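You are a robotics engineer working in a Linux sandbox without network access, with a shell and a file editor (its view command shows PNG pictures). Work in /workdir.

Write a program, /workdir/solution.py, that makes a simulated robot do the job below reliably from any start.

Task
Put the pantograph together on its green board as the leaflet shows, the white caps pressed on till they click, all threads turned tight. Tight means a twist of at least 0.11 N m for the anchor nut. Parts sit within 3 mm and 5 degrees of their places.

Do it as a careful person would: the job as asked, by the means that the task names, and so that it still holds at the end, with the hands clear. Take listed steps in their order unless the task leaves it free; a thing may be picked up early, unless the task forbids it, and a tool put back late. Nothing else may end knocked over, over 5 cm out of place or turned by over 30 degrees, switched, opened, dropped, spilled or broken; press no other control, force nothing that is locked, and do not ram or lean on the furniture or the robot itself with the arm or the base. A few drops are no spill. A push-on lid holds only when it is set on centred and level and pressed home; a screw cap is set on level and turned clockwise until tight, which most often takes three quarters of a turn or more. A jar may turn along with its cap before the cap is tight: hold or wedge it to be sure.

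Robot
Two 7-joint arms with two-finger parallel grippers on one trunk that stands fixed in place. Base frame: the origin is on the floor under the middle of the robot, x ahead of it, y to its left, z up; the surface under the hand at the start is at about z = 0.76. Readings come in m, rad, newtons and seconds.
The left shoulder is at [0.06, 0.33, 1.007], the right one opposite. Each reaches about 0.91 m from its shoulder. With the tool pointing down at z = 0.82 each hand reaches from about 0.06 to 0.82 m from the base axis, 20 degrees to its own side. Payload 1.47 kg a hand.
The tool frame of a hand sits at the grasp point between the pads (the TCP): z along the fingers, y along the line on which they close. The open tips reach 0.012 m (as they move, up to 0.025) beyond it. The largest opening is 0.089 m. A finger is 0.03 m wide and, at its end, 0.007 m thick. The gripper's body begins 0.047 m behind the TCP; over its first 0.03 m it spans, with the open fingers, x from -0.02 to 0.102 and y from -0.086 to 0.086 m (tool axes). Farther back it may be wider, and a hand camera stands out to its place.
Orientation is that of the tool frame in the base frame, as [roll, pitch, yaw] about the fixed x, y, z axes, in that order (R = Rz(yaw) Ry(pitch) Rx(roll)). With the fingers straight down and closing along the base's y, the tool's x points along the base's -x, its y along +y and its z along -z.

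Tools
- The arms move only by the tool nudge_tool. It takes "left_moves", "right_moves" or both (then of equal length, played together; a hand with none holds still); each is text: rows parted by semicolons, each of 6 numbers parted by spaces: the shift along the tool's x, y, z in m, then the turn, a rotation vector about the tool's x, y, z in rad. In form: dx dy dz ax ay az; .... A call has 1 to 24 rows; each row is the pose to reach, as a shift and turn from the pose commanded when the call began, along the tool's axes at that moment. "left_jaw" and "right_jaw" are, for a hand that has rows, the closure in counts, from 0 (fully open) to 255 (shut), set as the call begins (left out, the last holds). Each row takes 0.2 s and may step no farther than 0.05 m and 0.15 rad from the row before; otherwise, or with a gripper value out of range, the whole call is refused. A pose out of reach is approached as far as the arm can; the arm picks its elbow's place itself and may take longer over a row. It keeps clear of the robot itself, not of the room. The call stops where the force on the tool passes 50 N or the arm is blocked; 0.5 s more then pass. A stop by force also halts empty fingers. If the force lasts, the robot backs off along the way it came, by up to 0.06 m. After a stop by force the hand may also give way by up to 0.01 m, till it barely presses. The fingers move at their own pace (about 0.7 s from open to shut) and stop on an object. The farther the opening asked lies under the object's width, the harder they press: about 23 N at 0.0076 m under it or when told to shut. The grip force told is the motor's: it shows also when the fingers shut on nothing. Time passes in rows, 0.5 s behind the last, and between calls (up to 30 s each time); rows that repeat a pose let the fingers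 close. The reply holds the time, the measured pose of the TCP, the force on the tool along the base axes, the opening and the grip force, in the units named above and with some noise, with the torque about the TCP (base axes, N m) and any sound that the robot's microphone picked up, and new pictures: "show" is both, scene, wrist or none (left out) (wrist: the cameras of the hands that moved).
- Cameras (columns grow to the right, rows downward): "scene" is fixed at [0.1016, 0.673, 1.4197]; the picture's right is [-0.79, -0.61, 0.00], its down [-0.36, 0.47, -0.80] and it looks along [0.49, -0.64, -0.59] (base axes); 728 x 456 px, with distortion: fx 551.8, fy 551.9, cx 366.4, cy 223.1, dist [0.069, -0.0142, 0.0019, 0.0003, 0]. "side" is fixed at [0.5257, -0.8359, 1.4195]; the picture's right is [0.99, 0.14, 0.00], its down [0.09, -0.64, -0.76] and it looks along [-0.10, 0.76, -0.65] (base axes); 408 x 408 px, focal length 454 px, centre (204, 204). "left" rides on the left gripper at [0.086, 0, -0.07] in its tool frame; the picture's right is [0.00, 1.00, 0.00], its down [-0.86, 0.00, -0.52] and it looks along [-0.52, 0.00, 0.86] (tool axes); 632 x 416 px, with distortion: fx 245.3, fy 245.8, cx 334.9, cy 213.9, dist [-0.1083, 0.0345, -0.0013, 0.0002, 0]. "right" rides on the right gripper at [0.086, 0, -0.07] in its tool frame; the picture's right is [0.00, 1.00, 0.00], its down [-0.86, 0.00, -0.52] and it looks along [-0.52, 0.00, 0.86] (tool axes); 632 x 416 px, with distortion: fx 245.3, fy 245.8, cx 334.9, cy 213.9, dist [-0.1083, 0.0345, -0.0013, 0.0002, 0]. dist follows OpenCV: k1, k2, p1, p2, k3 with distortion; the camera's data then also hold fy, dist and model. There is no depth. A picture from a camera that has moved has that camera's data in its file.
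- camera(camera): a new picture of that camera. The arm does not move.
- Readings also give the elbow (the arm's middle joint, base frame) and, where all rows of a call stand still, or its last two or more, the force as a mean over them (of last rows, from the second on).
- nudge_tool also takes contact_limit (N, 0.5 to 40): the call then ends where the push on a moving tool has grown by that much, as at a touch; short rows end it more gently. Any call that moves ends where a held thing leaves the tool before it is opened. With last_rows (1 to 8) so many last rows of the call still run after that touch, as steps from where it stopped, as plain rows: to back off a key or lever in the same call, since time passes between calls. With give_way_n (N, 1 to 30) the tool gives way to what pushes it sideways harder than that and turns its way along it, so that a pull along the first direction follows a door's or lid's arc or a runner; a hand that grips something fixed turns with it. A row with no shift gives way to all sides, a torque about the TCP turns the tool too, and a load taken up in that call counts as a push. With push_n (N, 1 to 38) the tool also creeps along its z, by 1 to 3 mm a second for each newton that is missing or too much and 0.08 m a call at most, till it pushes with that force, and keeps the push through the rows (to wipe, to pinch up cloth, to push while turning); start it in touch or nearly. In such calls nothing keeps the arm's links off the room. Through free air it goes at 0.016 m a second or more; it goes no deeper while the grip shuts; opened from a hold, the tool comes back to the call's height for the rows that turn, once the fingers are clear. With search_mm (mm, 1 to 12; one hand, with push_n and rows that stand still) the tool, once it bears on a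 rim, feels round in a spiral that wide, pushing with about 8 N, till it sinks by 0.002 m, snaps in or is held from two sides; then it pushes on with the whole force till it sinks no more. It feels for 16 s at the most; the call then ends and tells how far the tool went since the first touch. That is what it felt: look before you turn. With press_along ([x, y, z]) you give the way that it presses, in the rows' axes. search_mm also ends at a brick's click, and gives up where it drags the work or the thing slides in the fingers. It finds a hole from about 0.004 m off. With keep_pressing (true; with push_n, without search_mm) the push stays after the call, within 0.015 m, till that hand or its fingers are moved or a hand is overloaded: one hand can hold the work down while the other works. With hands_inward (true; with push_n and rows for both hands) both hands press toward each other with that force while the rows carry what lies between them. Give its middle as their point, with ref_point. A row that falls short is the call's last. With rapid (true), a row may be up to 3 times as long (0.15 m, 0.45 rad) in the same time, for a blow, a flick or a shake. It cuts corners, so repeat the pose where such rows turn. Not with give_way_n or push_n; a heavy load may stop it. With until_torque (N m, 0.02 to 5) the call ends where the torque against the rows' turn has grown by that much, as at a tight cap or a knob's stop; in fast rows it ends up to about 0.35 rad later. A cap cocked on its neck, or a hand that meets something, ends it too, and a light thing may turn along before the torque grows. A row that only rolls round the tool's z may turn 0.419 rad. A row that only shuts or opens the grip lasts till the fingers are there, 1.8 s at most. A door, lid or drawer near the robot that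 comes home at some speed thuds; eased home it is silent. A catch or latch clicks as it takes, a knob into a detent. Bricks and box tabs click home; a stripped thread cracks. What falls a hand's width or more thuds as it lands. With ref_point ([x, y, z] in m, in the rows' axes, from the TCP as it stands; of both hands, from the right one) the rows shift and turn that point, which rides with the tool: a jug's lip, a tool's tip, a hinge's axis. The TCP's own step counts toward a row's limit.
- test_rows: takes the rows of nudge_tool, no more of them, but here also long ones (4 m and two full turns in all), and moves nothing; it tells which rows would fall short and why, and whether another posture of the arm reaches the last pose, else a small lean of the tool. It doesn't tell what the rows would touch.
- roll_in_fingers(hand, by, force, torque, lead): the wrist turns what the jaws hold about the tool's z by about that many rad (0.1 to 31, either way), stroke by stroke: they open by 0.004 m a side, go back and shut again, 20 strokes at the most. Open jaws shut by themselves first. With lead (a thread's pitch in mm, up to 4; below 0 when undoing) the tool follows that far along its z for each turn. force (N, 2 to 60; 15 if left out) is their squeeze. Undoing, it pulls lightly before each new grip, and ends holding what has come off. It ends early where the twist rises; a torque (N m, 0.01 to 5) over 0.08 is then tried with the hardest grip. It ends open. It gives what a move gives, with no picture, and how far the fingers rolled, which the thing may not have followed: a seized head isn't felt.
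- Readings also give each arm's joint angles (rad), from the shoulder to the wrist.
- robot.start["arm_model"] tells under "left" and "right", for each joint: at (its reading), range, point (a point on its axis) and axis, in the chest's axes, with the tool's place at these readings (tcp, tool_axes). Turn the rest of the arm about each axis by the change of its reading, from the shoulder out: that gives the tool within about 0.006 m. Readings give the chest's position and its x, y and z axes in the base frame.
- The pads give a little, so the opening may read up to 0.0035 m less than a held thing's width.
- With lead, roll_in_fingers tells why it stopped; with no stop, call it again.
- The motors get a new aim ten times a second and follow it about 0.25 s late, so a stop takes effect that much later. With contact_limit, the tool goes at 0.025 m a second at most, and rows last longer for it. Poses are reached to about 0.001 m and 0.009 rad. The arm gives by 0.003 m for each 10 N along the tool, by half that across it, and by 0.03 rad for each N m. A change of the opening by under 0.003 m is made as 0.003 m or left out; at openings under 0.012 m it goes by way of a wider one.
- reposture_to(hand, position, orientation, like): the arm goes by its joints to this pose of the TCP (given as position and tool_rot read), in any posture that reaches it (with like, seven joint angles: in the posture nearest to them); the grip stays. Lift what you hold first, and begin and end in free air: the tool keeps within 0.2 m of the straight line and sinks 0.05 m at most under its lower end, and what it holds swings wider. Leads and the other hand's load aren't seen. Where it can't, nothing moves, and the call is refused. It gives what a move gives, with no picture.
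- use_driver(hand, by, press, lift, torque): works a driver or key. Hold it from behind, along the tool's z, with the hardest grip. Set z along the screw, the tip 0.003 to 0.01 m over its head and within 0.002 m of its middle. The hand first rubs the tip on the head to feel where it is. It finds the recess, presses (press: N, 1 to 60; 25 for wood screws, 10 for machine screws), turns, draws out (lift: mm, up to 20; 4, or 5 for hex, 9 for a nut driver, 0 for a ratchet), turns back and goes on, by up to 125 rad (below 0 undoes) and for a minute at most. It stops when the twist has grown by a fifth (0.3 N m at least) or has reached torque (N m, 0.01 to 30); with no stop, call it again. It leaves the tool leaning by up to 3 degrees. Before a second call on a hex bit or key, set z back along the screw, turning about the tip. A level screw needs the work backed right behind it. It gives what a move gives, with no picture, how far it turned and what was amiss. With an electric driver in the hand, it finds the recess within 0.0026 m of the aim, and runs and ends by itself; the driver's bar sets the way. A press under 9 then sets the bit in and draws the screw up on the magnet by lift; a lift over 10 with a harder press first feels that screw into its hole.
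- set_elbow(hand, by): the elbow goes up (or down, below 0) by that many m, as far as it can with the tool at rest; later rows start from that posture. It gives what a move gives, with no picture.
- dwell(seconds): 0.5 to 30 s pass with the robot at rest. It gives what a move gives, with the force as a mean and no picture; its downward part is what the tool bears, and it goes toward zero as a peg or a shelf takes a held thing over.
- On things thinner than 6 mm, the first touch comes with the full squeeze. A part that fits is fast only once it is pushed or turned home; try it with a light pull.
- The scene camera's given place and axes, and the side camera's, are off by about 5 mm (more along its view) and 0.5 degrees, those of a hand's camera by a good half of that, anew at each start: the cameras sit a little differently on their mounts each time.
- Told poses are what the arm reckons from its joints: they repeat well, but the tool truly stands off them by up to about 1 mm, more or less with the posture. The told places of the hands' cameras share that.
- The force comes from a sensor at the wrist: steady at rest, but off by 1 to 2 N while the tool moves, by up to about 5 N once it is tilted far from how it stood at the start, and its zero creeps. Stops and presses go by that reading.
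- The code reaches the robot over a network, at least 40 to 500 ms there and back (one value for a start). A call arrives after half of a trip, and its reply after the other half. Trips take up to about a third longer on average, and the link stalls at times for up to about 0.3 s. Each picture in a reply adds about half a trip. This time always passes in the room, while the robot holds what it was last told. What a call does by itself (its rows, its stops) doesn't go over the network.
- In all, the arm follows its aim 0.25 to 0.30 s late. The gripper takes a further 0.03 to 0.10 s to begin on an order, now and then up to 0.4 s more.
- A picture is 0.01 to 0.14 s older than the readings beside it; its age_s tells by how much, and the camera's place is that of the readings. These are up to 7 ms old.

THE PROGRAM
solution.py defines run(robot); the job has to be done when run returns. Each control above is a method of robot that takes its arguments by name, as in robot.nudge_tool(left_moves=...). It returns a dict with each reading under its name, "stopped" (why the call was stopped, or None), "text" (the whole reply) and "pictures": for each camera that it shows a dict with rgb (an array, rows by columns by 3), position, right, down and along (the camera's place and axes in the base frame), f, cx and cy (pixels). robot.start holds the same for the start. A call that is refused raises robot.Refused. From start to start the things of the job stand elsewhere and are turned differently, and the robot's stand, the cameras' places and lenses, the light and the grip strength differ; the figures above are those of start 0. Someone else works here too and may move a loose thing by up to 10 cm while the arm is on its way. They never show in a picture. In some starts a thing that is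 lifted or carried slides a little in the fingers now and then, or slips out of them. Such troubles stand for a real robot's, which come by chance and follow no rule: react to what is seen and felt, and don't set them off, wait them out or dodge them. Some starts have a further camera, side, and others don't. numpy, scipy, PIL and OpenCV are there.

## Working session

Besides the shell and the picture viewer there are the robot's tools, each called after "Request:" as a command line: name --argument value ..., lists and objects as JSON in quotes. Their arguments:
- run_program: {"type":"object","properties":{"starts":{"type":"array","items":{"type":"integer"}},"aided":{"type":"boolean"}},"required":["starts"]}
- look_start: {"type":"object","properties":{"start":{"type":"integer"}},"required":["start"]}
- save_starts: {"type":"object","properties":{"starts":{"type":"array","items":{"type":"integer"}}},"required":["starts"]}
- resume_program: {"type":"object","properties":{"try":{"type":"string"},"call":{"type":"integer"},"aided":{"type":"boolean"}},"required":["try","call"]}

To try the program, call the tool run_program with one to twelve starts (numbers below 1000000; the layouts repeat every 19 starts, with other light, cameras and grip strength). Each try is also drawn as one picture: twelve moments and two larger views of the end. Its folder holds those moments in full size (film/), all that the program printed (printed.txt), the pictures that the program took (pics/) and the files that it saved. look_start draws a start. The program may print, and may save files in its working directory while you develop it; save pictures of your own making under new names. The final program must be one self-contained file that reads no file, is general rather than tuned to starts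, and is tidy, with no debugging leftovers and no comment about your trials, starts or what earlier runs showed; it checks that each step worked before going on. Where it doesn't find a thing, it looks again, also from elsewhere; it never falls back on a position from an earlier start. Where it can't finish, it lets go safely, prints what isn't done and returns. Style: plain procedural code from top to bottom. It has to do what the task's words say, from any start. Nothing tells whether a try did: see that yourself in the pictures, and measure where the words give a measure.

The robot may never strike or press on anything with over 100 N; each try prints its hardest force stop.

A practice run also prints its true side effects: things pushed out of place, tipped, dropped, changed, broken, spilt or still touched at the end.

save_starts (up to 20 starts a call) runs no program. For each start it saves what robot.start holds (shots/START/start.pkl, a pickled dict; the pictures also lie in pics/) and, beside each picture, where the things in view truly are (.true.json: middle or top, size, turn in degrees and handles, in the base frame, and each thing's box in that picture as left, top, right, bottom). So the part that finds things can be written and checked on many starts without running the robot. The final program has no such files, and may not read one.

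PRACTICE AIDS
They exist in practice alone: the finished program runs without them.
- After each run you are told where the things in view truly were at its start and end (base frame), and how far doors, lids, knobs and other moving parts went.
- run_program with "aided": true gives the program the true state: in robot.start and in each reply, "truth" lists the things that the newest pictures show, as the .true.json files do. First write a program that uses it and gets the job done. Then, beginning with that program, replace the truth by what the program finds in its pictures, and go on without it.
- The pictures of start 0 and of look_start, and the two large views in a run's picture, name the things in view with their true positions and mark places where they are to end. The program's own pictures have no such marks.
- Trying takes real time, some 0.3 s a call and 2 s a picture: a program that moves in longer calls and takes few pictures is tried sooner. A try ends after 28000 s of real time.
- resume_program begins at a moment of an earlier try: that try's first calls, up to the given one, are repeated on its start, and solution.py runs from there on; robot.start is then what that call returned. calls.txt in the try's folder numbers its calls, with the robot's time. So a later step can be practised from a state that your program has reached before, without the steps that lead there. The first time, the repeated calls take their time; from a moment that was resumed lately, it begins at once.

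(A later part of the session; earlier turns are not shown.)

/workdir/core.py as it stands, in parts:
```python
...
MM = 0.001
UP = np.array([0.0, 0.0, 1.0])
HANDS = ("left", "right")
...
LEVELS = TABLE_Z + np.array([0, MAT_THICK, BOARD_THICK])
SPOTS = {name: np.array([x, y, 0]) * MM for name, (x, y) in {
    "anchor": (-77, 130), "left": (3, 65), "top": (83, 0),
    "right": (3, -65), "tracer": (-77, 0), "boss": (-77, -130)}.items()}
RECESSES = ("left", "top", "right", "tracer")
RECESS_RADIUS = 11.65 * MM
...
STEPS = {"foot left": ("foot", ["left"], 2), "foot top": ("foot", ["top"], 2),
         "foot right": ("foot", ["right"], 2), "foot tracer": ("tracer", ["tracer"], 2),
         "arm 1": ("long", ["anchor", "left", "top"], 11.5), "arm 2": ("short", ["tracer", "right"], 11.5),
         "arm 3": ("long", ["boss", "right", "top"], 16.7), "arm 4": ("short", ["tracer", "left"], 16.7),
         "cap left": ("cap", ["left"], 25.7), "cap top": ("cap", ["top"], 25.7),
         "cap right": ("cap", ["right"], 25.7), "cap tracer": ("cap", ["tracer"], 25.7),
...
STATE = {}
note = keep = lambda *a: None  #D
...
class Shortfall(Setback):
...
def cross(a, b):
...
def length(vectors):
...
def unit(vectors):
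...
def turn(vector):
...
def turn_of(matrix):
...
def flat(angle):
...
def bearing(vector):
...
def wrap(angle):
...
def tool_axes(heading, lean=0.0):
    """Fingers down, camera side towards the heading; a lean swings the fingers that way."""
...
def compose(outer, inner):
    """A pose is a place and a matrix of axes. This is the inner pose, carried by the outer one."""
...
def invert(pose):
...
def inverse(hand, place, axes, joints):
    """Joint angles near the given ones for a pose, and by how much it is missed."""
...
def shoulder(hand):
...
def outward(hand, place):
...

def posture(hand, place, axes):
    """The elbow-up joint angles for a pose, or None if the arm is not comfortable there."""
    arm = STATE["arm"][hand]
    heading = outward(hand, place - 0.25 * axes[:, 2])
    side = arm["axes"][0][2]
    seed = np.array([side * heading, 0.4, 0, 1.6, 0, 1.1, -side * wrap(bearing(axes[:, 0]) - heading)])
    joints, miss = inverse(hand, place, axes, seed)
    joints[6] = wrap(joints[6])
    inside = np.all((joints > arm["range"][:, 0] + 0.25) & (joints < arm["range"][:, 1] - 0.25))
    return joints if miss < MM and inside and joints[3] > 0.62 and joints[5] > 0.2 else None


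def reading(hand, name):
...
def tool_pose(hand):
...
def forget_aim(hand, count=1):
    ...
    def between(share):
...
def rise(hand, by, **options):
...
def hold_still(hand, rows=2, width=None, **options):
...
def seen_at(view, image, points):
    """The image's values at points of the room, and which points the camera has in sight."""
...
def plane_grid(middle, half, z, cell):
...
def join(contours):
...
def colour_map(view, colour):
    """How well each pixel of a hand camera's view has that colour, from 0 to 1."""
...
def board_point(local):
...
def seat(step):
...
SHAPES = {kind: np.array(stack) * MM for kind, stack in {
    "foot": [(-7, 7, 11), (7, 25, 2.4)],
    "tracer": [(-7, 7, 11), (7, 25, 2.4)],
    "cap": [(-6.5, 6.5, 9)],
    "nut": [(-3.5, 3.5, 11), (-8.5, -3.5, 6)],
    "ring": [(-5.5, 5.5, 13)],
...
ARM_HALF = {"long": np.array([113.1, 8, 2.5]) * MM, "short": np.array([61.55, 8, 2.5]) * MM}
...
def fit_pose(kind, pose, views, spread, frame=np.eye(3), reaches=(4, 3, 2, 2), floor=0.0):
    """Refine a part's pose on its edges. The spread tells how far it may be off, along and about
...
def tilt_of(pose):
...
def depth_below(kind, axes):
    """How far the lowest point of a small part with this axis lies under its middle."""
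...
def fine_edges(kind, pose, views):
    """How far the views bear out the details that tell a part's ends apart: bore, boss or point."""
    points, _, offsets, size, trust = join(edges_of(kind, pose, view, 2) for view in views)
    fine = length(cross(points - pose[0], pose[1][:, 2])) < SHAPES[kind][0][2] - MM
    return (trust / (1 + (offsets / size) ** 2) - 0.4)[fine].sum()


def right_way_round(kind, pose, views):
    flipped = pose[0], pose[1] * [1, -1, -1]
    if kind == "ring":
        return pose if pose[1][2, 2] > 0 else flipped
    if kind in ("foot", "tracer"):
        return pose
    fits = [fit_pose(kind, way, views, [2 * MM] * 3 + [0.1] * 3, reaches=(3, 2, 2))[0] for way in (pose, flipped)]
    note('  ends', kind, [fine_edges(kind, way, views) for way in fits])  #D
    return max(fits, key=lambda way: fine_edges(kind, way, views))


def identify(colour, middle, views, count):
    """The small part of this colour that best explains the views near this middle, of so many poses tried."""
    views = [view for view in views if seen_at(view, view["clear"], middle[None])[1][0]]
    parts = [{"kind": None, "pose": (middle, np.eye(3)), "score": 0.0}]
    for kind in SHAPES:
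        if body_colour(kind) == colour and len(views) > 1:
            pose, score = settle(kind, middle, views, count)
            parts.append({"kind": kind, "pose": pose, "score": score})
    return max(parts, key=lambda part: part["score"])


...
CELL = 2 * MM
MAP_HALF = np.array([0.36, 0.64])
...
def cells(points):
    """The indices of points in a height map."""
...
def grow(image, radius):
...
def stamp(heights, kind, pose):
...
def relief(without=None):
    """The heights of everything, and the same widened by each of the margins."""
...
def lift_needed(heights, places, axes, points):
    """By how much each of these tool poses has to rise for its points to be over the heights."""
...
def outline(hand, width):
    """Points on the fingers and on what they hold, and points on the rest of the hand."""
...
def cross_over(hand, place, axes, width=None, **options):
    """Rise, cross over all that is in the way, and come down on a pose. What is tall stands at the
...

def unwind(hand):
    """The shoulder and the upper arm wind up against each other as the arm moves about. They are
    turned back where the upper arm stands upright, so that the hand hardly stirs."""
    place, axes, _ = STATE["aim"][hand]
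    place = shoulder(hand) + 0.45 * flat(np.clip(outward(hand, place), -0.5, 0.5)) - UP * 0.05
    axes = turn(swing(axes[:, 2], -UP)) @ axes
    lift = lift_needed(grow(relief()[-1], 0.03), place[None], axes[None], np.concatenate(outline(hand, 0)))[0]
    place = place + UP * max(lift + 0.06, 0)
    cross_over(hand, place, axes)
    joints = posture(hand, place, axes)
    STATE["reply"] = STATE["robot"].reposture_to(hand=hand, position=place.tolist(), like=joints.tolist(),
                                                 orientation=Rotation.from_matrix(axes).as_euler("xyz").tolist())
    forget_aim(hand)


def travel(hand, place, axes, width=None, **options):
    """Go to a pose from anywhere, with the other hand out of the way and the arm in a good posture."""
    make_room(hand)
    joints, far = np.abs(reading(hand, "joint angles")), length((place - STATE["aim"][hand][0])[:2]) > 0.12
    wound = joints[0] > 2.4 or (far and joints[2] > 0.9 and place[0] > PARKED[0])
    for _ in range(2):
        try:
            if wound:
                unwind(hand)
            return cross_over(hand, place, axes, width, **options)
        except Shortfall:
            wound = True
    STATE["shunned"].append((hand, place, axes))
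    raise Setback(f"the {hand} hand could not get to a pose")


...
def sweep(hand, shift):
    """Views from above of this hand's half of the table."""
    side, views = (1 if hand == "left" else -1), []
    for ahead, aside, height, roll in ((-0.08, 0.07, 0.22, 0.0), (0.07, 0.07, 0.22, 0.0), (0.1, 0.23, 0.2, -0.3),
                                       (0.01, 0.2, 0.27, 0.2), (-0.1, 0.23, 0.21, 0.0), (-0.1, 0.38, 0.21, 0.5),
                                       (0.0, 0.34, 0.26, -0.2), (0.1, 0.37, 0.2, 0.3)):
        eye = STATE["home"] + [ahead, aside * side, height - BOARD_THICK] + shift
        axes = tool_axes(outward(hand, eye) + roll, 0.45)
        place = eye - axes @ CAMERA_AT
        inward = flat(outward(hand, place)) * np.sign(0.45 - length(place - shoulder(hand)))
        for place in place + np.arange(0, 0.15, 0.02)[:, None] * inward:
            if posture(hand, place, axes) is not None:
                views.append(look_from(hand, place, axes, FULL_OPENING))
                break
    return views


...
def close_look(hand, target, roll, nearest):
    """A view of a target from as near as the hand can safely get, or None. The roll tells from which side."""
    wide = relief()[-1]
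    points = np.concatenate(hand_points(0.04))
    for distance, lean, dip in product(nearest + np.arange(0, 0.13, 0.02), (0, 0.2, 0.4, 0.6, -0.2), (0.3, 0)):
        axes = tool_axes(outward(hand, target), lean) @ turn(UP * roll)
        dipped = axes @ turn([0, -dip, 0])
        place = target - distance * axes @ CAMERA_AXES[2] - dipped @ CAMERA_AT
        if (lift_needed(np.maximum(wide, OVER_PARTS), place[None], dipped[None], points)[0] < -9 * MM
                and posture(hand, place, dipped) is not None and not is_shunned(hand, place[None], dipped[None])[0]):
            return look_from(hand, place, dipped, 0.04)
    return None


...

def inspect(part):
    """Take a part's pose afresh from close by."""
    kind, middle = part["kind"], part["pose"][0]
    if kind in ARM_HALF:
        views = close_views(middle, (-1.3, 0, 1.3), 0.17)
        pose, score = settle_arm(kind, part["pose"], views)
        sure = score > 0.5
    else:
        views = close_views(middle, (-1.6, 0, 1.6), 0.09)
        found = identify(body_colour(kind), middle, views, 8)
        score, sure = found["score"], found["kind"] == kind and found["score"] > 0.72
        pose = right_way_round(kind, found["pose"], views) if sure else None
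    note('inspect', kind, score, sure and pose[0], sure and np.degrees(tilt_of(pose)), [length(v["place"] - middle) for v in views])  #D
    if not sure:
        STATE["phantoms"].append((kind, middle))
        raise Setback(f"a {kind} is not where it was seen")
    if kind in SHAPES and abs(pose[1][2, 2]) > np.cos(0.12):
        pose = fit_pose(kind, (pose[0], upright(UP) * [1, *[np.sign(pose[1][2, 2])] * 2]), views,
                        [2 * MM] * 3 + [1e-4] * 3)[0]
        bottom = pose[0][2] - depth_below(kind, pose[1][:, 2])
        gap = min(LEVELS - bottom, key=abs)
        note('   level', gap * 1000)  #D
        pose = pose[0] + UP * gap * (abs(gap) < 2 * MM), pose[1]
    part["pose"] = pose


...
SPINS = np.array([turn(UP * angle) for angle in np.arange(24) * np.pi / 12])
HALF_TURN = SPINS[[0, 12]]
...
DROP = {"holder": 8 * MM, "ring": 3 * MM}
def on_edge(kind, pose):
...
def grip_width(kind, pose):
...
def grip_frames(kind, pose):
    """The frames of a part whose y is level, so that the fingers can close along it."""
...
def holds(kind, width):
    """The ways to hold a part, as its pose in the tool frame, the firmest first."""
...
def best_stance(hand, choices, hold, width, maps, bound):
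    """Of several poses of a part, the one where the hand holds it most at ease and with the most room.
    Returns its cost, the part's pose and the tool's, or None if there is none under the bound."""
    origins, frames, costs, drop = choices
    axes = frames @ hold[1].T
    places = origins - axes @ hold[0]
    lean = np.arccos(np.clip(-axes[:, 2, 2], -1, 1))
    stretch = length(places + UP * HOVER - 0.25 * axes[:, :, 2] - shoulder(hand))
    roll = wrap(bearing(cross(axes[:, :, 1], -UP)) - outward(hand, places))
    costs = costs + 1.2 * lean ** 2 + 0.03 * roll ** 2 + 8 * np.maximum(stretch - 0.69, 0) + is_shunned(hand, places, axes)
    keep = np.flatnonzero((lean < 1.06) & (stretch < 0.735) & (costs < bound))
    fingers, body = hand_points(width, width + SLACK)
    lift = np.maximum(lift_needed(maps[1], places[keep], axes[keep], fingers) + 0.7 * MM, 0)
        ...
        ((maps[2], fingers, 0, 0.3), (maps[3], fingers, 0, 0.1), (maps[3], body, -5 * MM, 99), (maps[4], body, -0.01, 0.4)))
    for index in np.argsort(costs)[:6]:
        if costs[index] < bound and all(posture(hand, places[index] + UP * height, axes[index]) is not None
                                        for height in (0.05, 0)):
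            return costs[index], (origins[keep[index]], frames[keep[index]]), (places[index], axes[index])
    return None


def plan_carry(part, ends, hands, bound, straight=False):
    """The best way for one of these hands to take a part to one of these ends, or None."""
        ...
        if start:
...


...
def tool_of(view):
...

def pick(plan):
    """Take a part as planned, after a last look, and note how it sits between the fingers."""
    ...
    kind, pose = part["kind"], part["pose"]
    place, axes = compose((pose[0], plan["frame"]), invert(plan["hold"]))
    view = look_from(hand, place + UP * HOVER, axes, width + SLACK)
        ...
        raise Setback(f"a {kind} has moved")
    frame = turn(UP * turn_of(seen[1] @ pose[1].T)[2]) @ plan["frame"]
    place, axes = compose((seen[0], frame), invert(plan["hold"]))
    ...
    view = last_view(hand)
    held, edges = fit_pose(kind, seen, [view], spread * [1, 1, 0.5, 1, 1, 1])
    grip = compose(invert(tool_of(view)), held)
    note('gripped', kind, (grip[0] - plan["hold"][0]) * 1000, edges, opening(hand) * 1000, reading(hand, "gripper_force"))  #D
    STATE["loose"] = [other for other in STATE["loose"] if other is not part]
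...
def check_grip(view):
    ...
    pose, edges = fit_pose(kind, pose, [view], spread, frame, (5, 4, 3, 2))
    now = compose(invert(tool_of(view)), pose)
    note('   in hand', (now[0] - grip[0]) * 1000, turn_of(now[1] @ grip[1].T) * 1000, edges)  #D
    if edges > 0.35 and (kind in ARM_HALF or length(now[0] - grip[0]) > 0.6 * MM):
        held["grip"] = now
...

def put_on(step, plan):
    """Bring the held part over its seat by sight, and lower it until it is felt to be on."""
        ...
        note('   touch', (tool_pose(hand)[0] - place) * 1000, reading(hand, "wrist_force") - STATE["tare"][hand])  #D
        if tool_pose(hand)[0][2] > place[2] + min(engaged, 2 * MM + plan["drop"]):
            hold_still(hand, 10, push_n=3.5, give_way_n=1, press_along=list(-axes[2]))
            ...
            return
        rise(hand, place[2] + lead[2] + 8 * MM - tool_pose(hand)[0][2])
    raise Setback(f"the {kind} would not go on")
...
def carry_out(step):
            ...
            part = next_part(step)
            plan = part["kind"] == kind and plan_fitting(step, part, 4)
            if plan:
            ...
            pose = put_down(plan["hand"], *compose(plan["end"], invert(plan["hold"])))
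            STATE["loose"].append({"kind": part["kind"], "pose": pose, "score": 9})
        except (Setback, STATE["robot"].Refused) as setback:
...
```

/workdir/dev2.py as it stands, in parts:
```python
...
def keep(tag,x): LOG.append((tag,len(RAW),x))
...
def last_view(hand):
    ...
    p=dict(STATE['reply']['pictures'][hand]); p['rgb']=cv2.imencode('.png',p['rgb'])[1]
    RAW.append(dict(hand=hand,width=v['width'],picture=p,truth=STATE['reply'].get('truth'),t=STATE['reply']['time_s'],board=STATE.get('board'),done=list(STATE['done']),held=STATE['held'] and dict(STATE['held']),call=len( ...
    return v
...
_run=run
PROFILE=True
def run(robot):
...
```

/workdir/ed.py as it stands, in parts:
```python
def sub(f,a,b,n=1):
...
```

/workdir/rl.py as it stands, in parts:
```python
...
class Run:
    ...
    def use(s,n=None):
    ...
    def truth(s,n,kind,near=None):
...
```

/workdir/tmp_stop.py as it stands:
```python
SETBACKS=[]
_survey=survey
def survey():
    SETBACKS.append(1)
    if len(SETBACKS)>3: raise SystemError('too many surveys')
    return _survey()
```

```bash
cd /workdir && cat > e1.py <<'EOF'
from ed import *
# wrist roll
sub('10_arm.py','''    inside = np.all((joints > arm["range"][:, 0] + 0.25) & (joints < arm["range"][:, 1] - 0.25))
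    return joints if miss < MM and inside and joints[3] > 0.62 and joints[5] > 0.2 else None''',
'''    inside = np.all((joints > arm["range"][:, 0] + 0.25) & (joints < arm["range"][:, 1] - 0.25))
    return joints if miss < MM and inside and joints[3] > 0.62 and joints[5] > 0.2 and abs(joints[6]) < 2.5 else None''')
between('60_relief.py','def unwind(hand):','def travel(','''def unwind(hand):
    """The shoulder and the upper arm wind up against each other as the arm moves about. They are
    turned back where the upper arm stands upright, so that the hand hardly stirs."""
    place, axes, _ = STATE["aim"][hand]
    heading = np.clip(outward(hand, place), -0.5, 0.5)
    place = shoulder(hand) + 0.45 * flat(heading) - UP * 0.05
    axes = tool_axes(heading + np.clip(wrap(bearing(cross(axes[:, 1], -UP)) - heading), -1.2, 1.2))
    lift = lift_needed(grow(relief()[-1], 0.03), place[None], axes[None], np.concatenate(outline(hand, 0)))[0]
    place = place + UP * max(lift + 0.06, 0)
    cross_over(hand, place, axes)
    joints = inverse(hand, place, axes, usual_joints(hand, place, axes))[0]
    try:
        STATE["reply"] = STATE["robot"].reposture_to(hand=hand, position=place.tolist(), like=joints.tolist(),
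                                                     orientation=Rotation.from_matrix(axes).as_euler("xyz").tolist())
    except STATE["robot"].Refused as refusal:
        print(f"The {hand} arm keeps its posture: {refusal}")
    forget_aim(hand)


''')
sub('10_arm.py','''def posture(hand, place, axes):
    """The elbow-up joint angles for a pose, or None if the arm is not comfortable there."""
    arm = STATE["arm"][hand]
    heading = outward(hand, place - 0.25 * axes[:, 2])
    side = arm["axes"][0][2]
    seed = np.array([side * heading, 0.4, 0, 1.6, 0, 1.1, -side * wrap(bearing(axes[:, 0]) - heading)])
    joints, miss = inverse(hand, place, axes, seed)
    joints[6] = wrap(joints[6])
    inside = np.all((joints > arm["range"][:, 0] + 0.25) & (joints < arm["range"][:, 1] - 0.25))
    return joints if miss < MM and inside and joints[3] > 0.62 and joints[5] > 0.2 and abs(joints[6]) < 2.5 else None''',
'''def elbow_up(hand, place, axes):
    """The joint angles for a pose with the elbow up, and by how much the pose is missed."""
    heading, side = outward(hand, place - 0.25 * axes[:, 2]), STATE["arm"][hand]["axes"][0][2]
    seed = np.array([side * heading, 0.4, 0, 1.6, 0, 1.1, -side * wrap(bearing(axes[:, 0]) - heading)])
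    joints, miss = inverse(hand, place, axes, seed)
    return np.r_[joints[:6], wrap(joints[6])], miss


def strain(hand, place, axes):
    """How near the arm is at a pose to an end stop, a straight elbow or a straight wrist: 0 at ease, 1 too near."""
    (joints, miss), (low, high) = elbow_up(hand, place, axes), STATE["arm"][hand]["range"].T
    room = min((joints - low).min() - 0.25, (high - joints).min() - 0.25,
               joints[3] - 0.62, joints[5] - 0.2, 2.5 - abs(joints[6]))
    return np.clip(1 - room / 0.2, 0, 1) if miss < MM else 1''')
sub('60_relief.py','joints = inverse(hand, place, axes, usual_joints(hand, place, axes))[0]','joints = elbow_up(hand, place, axes)[0]')
sub('65_survey.py','if posture(hand, place, axes) is not None:','if strain(hand, place, axes) < 1:')
sub('65_survey.py','and posture(hand, place, dipped) is not None and','and strain(hand, place, dipped) < 1 and')
sub('70_plan.py','''    for index in np.argsort(costs)[:6]:
        if costs[index] < bound and all(posture(hand, places[index] + UP * height, axes[index]) is not None
                                        for height in (0.05, 0)):
            return costs[index], (origins[keep[index]], frames[keep[index]]), (places[index], axes[index])
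    return None
''','''    best = None
    for index in np.argsort(costs)[:8]:
        if costs[index] < bound and (high := strain(hand, places[index] + UP * 0.05, axes[index])) < 1:
            worst = max(high, strain(hand, places[index], axes[index]))
            if worst < 1 and costs[index] + 0.5 * worst < bound:
                bound = costs[index] + 0.5 * worst
                best = bound, (origins[keep[index]], frames[keep[index]]), (places[index], axes[index])
    return best
''')
between('70_plan.py','def plan_carry(',None,'''def plan_carry(part, starts, ends, hands, bound, straight=False):
    """The best way for one of these hands to take a part from one of the starts to one of the ends, or None."""
    kind, width, maps, best = part["kind"], grip_width(part["kind"], part["pose"]), relief(without=part), None
    for (cost, hold), hand in product(holds(kind, width), hands):
        tilts = [-(choices[1][:, 2] @ hold[1][2]).min() for choices in (starts, ends)]
        if min(tilts) < (0.9999 if straight else 0.48) or cost + 1.2 * sum(np.arccos(np.minimum(tilts, 1)) ** 2) > bound:
            continue
        start = best_stance(hand, starts, hold, width, maps, bound - cost)
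        end = start and best_stance(hand, ends, hold, width, maps, bound - cost - start[0])
        if end:
            bound = cost + start[0] + end[0]
            best = {"hand": hand, "part": part, "hold": hold, "width": width, "start": start[1], "end": end[1],
                    "end tool": end[2], "drop": compose(end[2], hold)[0][2] - end[1][0][2], "cost": bound}
    return best


def choices_of(poses, drop=0.0):
    """Entries of an origin, a frame and a cost as three arrays, and how far over them the part may be let go."""
    return *map(np.array, zip(*poses)), drop


def as_it_lies(part):
    return choices_of((part["pose"][0], frame, 0) for frame in grip_frames(part["kind"], part["pose"]))


def on_its_seat(step):
    kind, (origin, frame) = STEPS[step][0], seat(step)
    return choices_of(((origin, way, 0) for way in (frame @ HALF_TURN if kind in ARM_HALF else SPINS)),
                      DROP.get(kind, 0.5 * MM))


def plan_fitting(step, part, bound):
    """A way to take a part straight to its seat. A tilted one is better stood up first, but the holder can't stand."""
    kind, pose = part["kind"], part["pose"]
    if on_edge(kind, pose) or (kind in SHAPES and kind != "holder" and tilt_of(pose) > 0.01):
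        return None
    return plan_carry(part, as_it_lies(part), on_its_seat(step), HANDS, bound, straight=kind == "nut")


def free_spots(step, part, hands, count=3):
    """A few poses on the mats and the board with room for this part, near it and in these hands' reach."""
    kind, heights = part["kind"], relief(without=part)[0]
    stamp(heights, STEPS[step][0], seat(step))
    grid = plane_grid(STATE["home"], MAP_HALF - 1e-6, 0, CELL)
    for name in RECESSES:
        heights[length((grid - board_point(SPOTS[name]))[..., :2]) < RECESS_RADIUS] += MM
    room = sum(ndimage.distance_transform_edt(np.abs(heights - level) < 0.3 * MM) for level in LEVELS[1:]) * CELL
    points = (grid + UP * heights[..., None])[::4, ::4][room[::4, ::4] > 0.011]
    half = ARM_HALF[kind][0] - 0.008 if kind in ARM_HALF else 0
    radius = 0.008 if kind in ARM_HALF else 0.018 if kind == "holder" else SHAPES[kind][0][2]
    spots = []
    for spin in SPINS[:12] if half else SPINS[:1]:
        clear = room[cells(points[:, None] + np.linspace(-half, half, 15)[:, None] * spin[:, 0])].min(1) - radius
        costs = 25 * np.maximum(0.024 - clear, 0) + 0.5 * length(points - part["pose"][0]) + 99 * (clear < 4 * MM)
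        for hand in hands:
            costs += 6 * np.maximum(np.abs(length((points - shoulder(hand))[:, :2]) - 0.51) - 0.14, 0)
        for _ in range(1 if half else count):
            index = costs.argmin()
            spots.append((costs[index], points[index], spin))
            costs[length(points - points[index]) < 2.8 * radius] = np.inf
    return [spot for spot in sorted(spots, key=lambda spot: spot[0])[:count] if spot[0] < 99]


def nearer_hand(point):
    return min(HANDS, key=lambda hand: length(point - shoulder(hand)))


def plan_laying_ready(step, part):
    """The holder is turned upright by a hand that leans far over as it takes it, which needs room.
    This is a way to lay it where, and pointing so, that it can be taken like that."""
    plans, lying = [], (SPINS @ turn([0, np.pi / 2, 0]))[:, None] @ HALF_TURN
    for hand in HANDS:
        rests = [(point + UP * SHAPES["holder"][0][2], frame, cost) for frame in lying.reshape(-1, 3, 3)
                 for cost, point, _ in free_spots(step, part, {hand, nearer_hand(part["pose"][0])}, 7)]
        later = rests and plan_carry(part, choices_of(rests), on_its_seat(step), [hand], 6)
        if later:
            ends = [(later["start"][0], frame, later["cost"]) for frame in later["start"][1] @ HALF_TURN]
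            plans.append(plan_carry(part, as_it_lies(part), choices_of(ends, 3 * MM), HANDS, 12))
    return plans


def plan_standing_up(step, part):
    """A way to stand a part up, or to bring it into the reach of the hand nearer its seat.
    A part on its head is laid on its side first; an arm on its edge is let go leaning."""
    kind, pose, nearer, plans = part["kind"], part["pose"], nearer_hand(seat(step)[0]), []
    if kind in ARM_HALF:
        tilts = {(0.5, 0, 0): 0, (-0.5, 0, 0): 0} if on_edge(kind, pose) else {(0, 0, 0): 0}
    elif kind == "holder" or tilt_of(pose) > 2.2:
        tilts = {(0, np.pi / 2, 0): 0}
    else:
        tilts = {(0, 0, 0): 0, (0, 0.26, 0): 0.25, (0, -0.26, 0): 0.25}
        tilts.update({} if kind == "nut" else {(0, 0.44, 0): 0.5, (0, -0.44, 0): 0.5})
    for hand in HANDS:
        ends, relay = [], tilt_of(pose) < 0.01 or kind in (*ARM_HALF, "holder", "nut")
        for (cost, point, spin), tilt in product(free_spots(step, part, {hand, nearer} if relay else {hand}), tilts):
            for frame in (spin @ HALF_TURN if kind in ARM_HALF else SPINS[::2]) @ turn(tilt):
                height = ARM_HALF[kind][2 - on_edge(kind, pose)] if kind in ARM_HALF else depth_below(kind, frame[:, 2])
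                ends.append((point + UP * height, frame, cost + tilts[tilt]))
        plans.append(ends and plan_carry(part, as_it_lies(part), choices_of(ends, 9 * MM), [hand], 7))
    return plans


def plan_set_down(step, part):
    """A way to put a part down so that it lies better for the job than it does, or None."""
    plans = plan_laying_ready(step, part) if part["kind"] == STEPS[step][0] == "holder" else []
    plans = list(filter(None, plans)) or list(filter(None, plan_standing_up(step, part)))
    return min(plans, key=lambda plan: plan["cost"], default=None)
''')
sub('70_plan.py','''        rests = [(point + UP * SHAPES["holder"][0][2], frame, cost) for frame in lying.reshape(-1, 3, 3)
                 for cost, point, _ in free_spots(step, part, {hand, nearer_hand(part["pose"][0])}, 7)]
''','''        spots = free_spots(step, part, {hand, nearer_hand(part["pose"][0])}, 7)
        rests = [(point + UP * SHAPES["holder"][0][2], frame, cost)
                 for (cost, point, _), frame in product(spots, lying.reshape(-1, 3, 3))]
''')
sub('80_handle.py','place, axes = compose((pose[0], plan["frame"]), invert(plan["hold"]))','place, axes = compose(plan["start"], invert(plan["hold"]))')
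sub('80_handle.py','turn_of(seen[1] @ pose[1].T)[2]) @ plan["frame"]','turn_of(seen[1] @ pose[1].T)[2]) @ plan["start"][1]')
sub('80_handle.py','''    held, edges = fit_pose(kind, seen, [view], spread * [1, 1, 0.5, 1, 1, 1])
    grip = compose(invert(tool_of(view)), held)
''','''    # Between the dark fingers a black foot shows less well than it did from above.
    held, edges = (seen, edges) if kind == "foot" else fit_pose(kind, seen, [view], spread * [1, 1, 0.5, 1, 1, 1])
    grip = centred(kind, compose(invert(tool_of(view)), held))
''')
sub('80_handle.py','''def pick(plan):''','''def centred(kind, grip):
    """The fingers close on a round part from both sides alike."""
    return grip if kind in ARM_HALF else (grip[0] * [1, 0, 1], grip[1])


def pick(plan):''')
sub('80_handle.py','''    now = compose(invert(tool_of(view)), pose)
''','''    now = centred(kind, compose(invert(tool_of(view)), pose))
''')
sub('80_handle.py','length(now[0] - grip[0]) > 0.6 * MM','length(now[0] - grip[0]) > MM')
between('80_handle.py','''        if tool_pose(hand)[0][2] > place[2] + min(engaged''','''        rise(hand, place[2] + lead[2] + 8''','''        if ease_in(hand, place[2] + min(engaged, 2 * MM + plan["drop"])) < place[2] + engaged:
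            return
''')
sub('80_handle.py','''def put_on(step, plan):''','''def ease_in(hand, goal):
    """Push down lightly, giving way to the sides, for as long as the tool sinks. Tells its height then."""
    before = np.inf
    while goal < (height := tool_pose(hand)[0][2]) < before - 0.7 * MM:
        hold_still(hand, 10, push_n=3.5, give_way_n=1, press_along=list(-tool_pose(hand)[1][2]))
        note('   eased', (tool_pose(hand)[0][2] - goal) * 1000, reading(hand, "wrist_force") - STATE["tare"][hand])  #D
        before = height
    return height


def put_on(step, plan):''')
between('55_find.py','def right_way_round(','def identify(','''def pin_width(pose, views):
    """How much of a strip beyond the upper end of the holder's body shows its grey pin."""
    along, across, total = np.arange(13, 23)[:, None, None] * MM, np.arange(-4.5, 4.6, 0.5)[:, None] * MM, 0.0
    for view in views:
        side = unit(cross(pose[1][:, 2], pose[0] - view["place"]))
        total += seen_at(view, colour_map(view, "grey"), pose[0] + along * pose[1][:, 2] + across * side)[0].mean()
    return total


def right_way_round(kind, pose, views):
    ways = pose, (pose[0], pose[1] * [1, -1, -1])
    if kind == "ring":
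        return max(ways, key=lambda way: way[1][2, 2])
    if kind == "holder":
        note('  ends', kind, [pin_width(way, views) * 9.5 for way in ways])  #D
        ways = [max(ways, key=lambda way: pin_width(way, views))]
    if kind in ("foot", "tracer"):
        return pose
    fits = [fit_pose(kind, way, views, [2 * MM] * 3 + [0.1] * 3, reaches=(3, 2, 2))[0] for way in ways]
    note('  ends', kind, [fine_edges(kind, way, views) for way in fits])  #D
    return max(fits, key=lambda way: fine_edges(kind, way, views))


''')
sub('55_find.py','tell a part\'s ends apart: bore, boss or point.','tell a part\'s ends apart: its bore or its boss.')
between('65_survey.py','''    if kind in SHAPES and abs(pose[1][2, 2]) > np.cos(0.12):''',None,'''    part["pose"] = pose if kind in ARM_HALF else at_rest(kind, pose, views)
''')
sub('65_survey.py','def inspect(part):','''def at_rest(kind, pose, views):
    """A small part that is nearly upright or level is taken to be exactly so, on the surface that it is near."""
    quarters = round(tilt_of(pose) / (np.pi / 2))
    if abs(tilt_of(pose) - quarters * np.pi / 2) > 0.12 or (quarters == 1 and kind not in ("holder", "cap", "ring")):
        return pose
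    frame = turn(UP * bearing(pose[1][:, 2])) @ turn([0, quarters * np.pi / 2, 0])
    origin, frame = fit_pose(kind, (pose[0], frame), views, [2 * MM] * 3 + [1e-5, 1e-5, 0.05])[0]
    gap = min(LEVELS - origin[2] + depth_below(kind, frame[:, 2]), key=abs)
    note('   level', gap * 1000)  #D
    return origin + UP * gap * (abs(gap) < 2 * MM), frame


def inspect(part):''')
sub('90_run.py','plan_fitting(step, part, 4)','plan_fitting(step, part, 6 if part.get("laid") else 4)')
sub('90_run.py','"pose": pose, "score": 9}','"pose": pose, "score": 9, "laid": True}')
EOF
python3 e1.py && cat > build.py <<'EOF'
import glob,sys,re
s=''.join(open(f).read() for f in sorted(glob.glob('/workdir/src/*.py')))
open('/workdir/core.py','w').write(s)
if sys.argv[1:]==['final']:
    s=''.join(l for l in s.splitlines(True) if not l.rstrip().endswith('#D'))
else:
    for f in sys.argv[1:]: s+='\n\n'+open(f).read()
open('/workdir/solution.py','w').write(s.rstrip()+'\n')
EOF
sed -i 's/^PROFILE=True/PROFILE=False/' dev2.py
sed -i "s/call=len(CALLS)))/call=len(CALLS),loose=[dict(p) for p in STATE['loose']]))/" dev2.py
python3 build.py dev2.py && grep -n "posture(" core.py; grep -n "holder\|ring" runs/027*start6/printed.txt | cut -c1-260 | tail -40
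```

```text
245:  ends holder [-24.18 -21.88] #210 c372
246:inspect holder 0.99 [0.58 -0.332 0.774] 89.61 [0.13 0.13 0.13] #210 c372
247:SET DOWN holder right 0.00 [0.0 0.0 19.4] 0.00 [0.58 -0.332 0.773] 90.00 0.00 #210 c372
248:hover holder [0.6 -0.1 0.0] 0.63 #211 c373
249:gripped holder [-0.2 -0.2 0.6] 0.47 13.70 25.3 #212 c375
250:  ends holder [-26.17 -26.92] #215 c384
251:inspect holder 1.02 [0.579 -0.332 0.774] 90.32 [0.13 0.13 0.13] #215 c384
252:SET DOWN holder right 0.00 [0.0 0.0 19.4] 0.00 [0.58 -0.332 0.773] 90.00 0.00 #215 c384
253:hover holder [0.4 0.1 0.1] 0.63 #216 c385
254:gripped holder [-0.1 -0.5 0.1] 0.49 13.70 25.3 #217 c387
255:  ends holder [-12.57 -19.98] #220 c396
256:inspect holder 1.01 [0.58 -0.332 0.773] 89.04 [0.13 0.13 0.13] #220 c396
257:holder: there is no way to take the holder as it lies
258:  ends holder [-13.55 -24.78] #223 c400
259:inspect holder 0.99 [0.58 -0.332 0.774] 93.72 [0.13 0.13 0.13] #223 c400
260:holder: there is no way to take the holder as it lies
261:  ends holder [-19.27 -26.83] #226 c404
262:inspect holder 0.99 [0.58 -0.332 0.774] 92.81 [0.13 0.13 0.13] #226 c404
263:holder: there is no way to take the holder as it lies
264:  ends holder [-18.01 -25.04] #229 c408
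265:inspect holder 1.00 [0.58 -0.332 0.774] 93.34 [0.13 0.13 0.13] #229 c408
266:holder: there is no way to take the holder as it lies
267:  ends holder [-26.87 -29.36] #232 c412
268:inspect holder 0.99 [0.58 -0.332 0.774] 92.71 [0.13 0.13 0.13] #232 c412
269:holder: there is no way to take the holder as it lies
270:  ends holder [-20.70 -19.07] #235 c416
271:inspect holder 1.01 [0.58 -0.332 0.774] 89.65 [0.13 0.13 0.13] #235 c416
272:SET DOWN holder right 0.00 [0.0 0.0 19.4] 0.00 [0.58 -0.332 0.773] 90.00 0.00 #235 c416
273:hover holder [0.5 -0.0 0.0] 0.66 #236 c417
274:gripped holder [-0.5 0.8 0.3] 0.43 13.70 25.6 #237 c419
275:  ends holder [-17.84 -27.30] #240 c428
276:inspect holder 1.00 [0.579 -0.331 0.774] 92.72 [0.13 0.13 0.13] #240 c428
277:holder: there is no way to take the holder as it lies
278:  ends holder [-20.72 -29.72] #243 c432
279:inspect holder 1.01 [0.579 -0.331 0.774] 92.06 [0.13 0.13 0.13] #243 c432
280:holder: there is no way to take the holder as it lies
281:  ends holder [-30.58 -23.57] #246 c436
282:inspect holder 1.01 [0.579 -0.331 0.774] 91.50 [0.13 0.13 0.13] #246 c436
283:holder: there is no way to take the holder as it lies
284:Not done: holder, ring.
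```

```bash
cd /workdir && cat > x.py <<'EOF'
from rl import *
import core,time
R=Run(27,6); R.use(210); STATE['shunned']=[]
print([(p['kind'],p['pose'][0]) for p in STATE['loose']])
part=[p for p in STATE['loose'] if p['kind']=='holder'][0]
V=[R.view(m) for m in (208,209,210)]
f=identify('yellow',part['pose'][0],V,8); pose=right_way_round('holder',f['pose'],V); pose=at_rest('holder',pose,V); print(pose, R.truth(210,'holder'))
part['pose']=pose
def show(plan):
    if not plan: print(None); return
    st=compose(plan['start'],invert(plan['hold']))
    print(plan['hand'],round(plan['cost'],2),plan['hold'][0]*1000,'lean',np.degrees(np.arcsin(st[1][2,0])).round(),np.degrees(np.arcsin(plan['end tool'][1][2,0])).round(),'head',np.degrees(bearing(st[1][:,0])).round(),np.degrees(bearing(plan['end tool'][1][:,0])).round(),plan['end'][0],np.degrees(bearing(plan['end'][1][:,2])).round(),'drop',round(plan['drop']*1000,1))
for place,yaw in [(pose[0],None),(np.array([0.45,-0.25,0.773]),0),(np.array([0.55,0.3,0.773]),2),(np.array([0.65,0.3,0.773]),1)]:
    part['pose']=pose if yaw is None else (place,turn(UP*yaw)@pose[1])
    t=time.time(); show(plan_fitting('holder',part,4)); print('t',time.time()-t)
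    t=time.time(); p=plan_set_down('holder',part); show(p); print('t',time.time()-t)
    if p:
      for dy in (0,0.1,-0.1):
        part['pose']=(p['end'][0],turn(UP*dy)@p['end'][1])
        t=time.time(); show(plan_fitting('holder',part,6))
      print('t',time.time()-t)
EOF
python3 x.py
```

```text
[('ring', array([ 0.4 , -0.32,  0.77])), ('holder', array([ 0.58, -0.33,  0.77]))]
(array([ 0.58, -0.33,  0.77]), array([[ 0.  , -0.02, -1.  ],
       [-0.  , -1.  ,  0.02],
       [-1.  ,  0.  , -0.  ]])) {'name': 'lead holder', 'centre': [0.581, -0.332, 0.773], 'size': [0.014, 0.014, 0.048], 'yaw': -90.0, 'tilt': 90, 'foot_top_z': [0.765, 0.781]}
None
t 0.850679874420166
right 2.75 [ 5.    0.   22.93] lean 5.0 5.0 head -1.0 -0.0 [ 0.44 -0.21  0.77] 180.0 drop 0.0
t 30.74581217765808
left 2.44 [-9.5   0.   21.93] lean 60.0 -30.0 head -0.0 -105.0 [ 0.45 -0.11  0.8 ] 0.0 drop 1.3
left 2.45 [-9.5   0.   21.93] lean 60.0 -30.0 head 6.0 -105.0 [ 0.45 -0.11  0.8 ] 0.0 drop 1.3
left 2.46 [-9.5   0.   21.93] lean 55.0 -35.0 head -6.0 -120.0 [ 0.45 -0.11  0.8 ] 0.0 drop 4.5
t 0.610022783279419
None
t 0.364793062210083
None
t 22.471322059631348
left 3.37 [ 9.5   0.   21.93] lean -40.0 50.0 head -66.0 60.0 [ 0.45 -0.11  0.8 ] 0.0 drop 7.0
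t 0.4571871757507324
left 3.34 [ 0.    0.   19.43] lean 0.0 0.0 head 114.0 -45.0 [0.55 0.3  0.77] 135.0 drop 0.0
t 28.339667081832886
left 3.2 [-9.5   0.   23.93] lean 45.0 -45.0 head -45.0 180.0 [ 0.45 -0.11  0.8 ] 0.0 drop 4.8
left 3.32 [-9.5   0.   23.93] lean 45.0 -45.0 head -39.0 180.0 [ 0.45 -0.11  0.8 ] 0.0 drop 4.8
left 3.11 [-9.5   0.   23.93] lean 45.0 -45.0 head -51.0 180.0 [ 0.45 -0.11  0.8 ] 0.0 drop 4.8
t 0.46225833892822266
None
t 0.35350823402404785
None
t 29.224651098251343
```

```bash
cd /workdir && cat > x2.py <<'EOF'
from rl import *
import sys
def hmap(H,scale=2):
    im=np.clip((H-0.755)/0.06,0,1)**0.6*255
    im=cv2.applyColorMap(im.astype(np.uint8),cv2.COLORMAP_TURBO)[::-1,::-1]
    return cv2.resize(im,None,fx=scale,fy=scale,interpolation=cv2.INTER_NEAREST)
if __name__=='__main__':
    R=Run(27,6); R.use(210)
    H=relief()[0]
    for p in ([0.45,-0.25,0.773],[0.65,0.3,0.773],[0.55,0.3,0.773],[0.44,-0.21,0.77]): H[cells(np.array(p))]=0.7
    cv2.imwrite('v/a.png',hmap(H))
EOF
python3 x2.py
```

```text
(no output)
```

View /workdir/v/a.png

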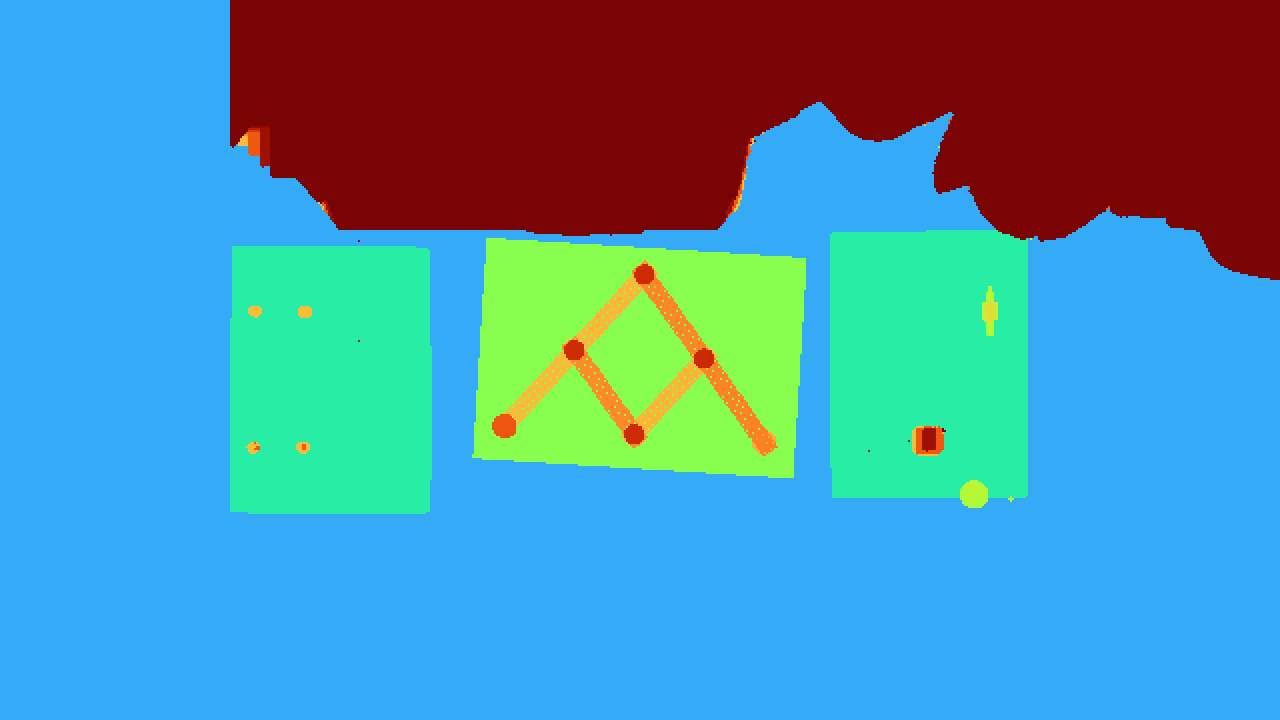

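```bash
cd /workdir && sed -i 's/len(SETBACKS)>3/len(SETBACKS)>5/' tmp_stop.py && python3 build.py dev2.py tmp_stop.py
```

```text
(no output)
```

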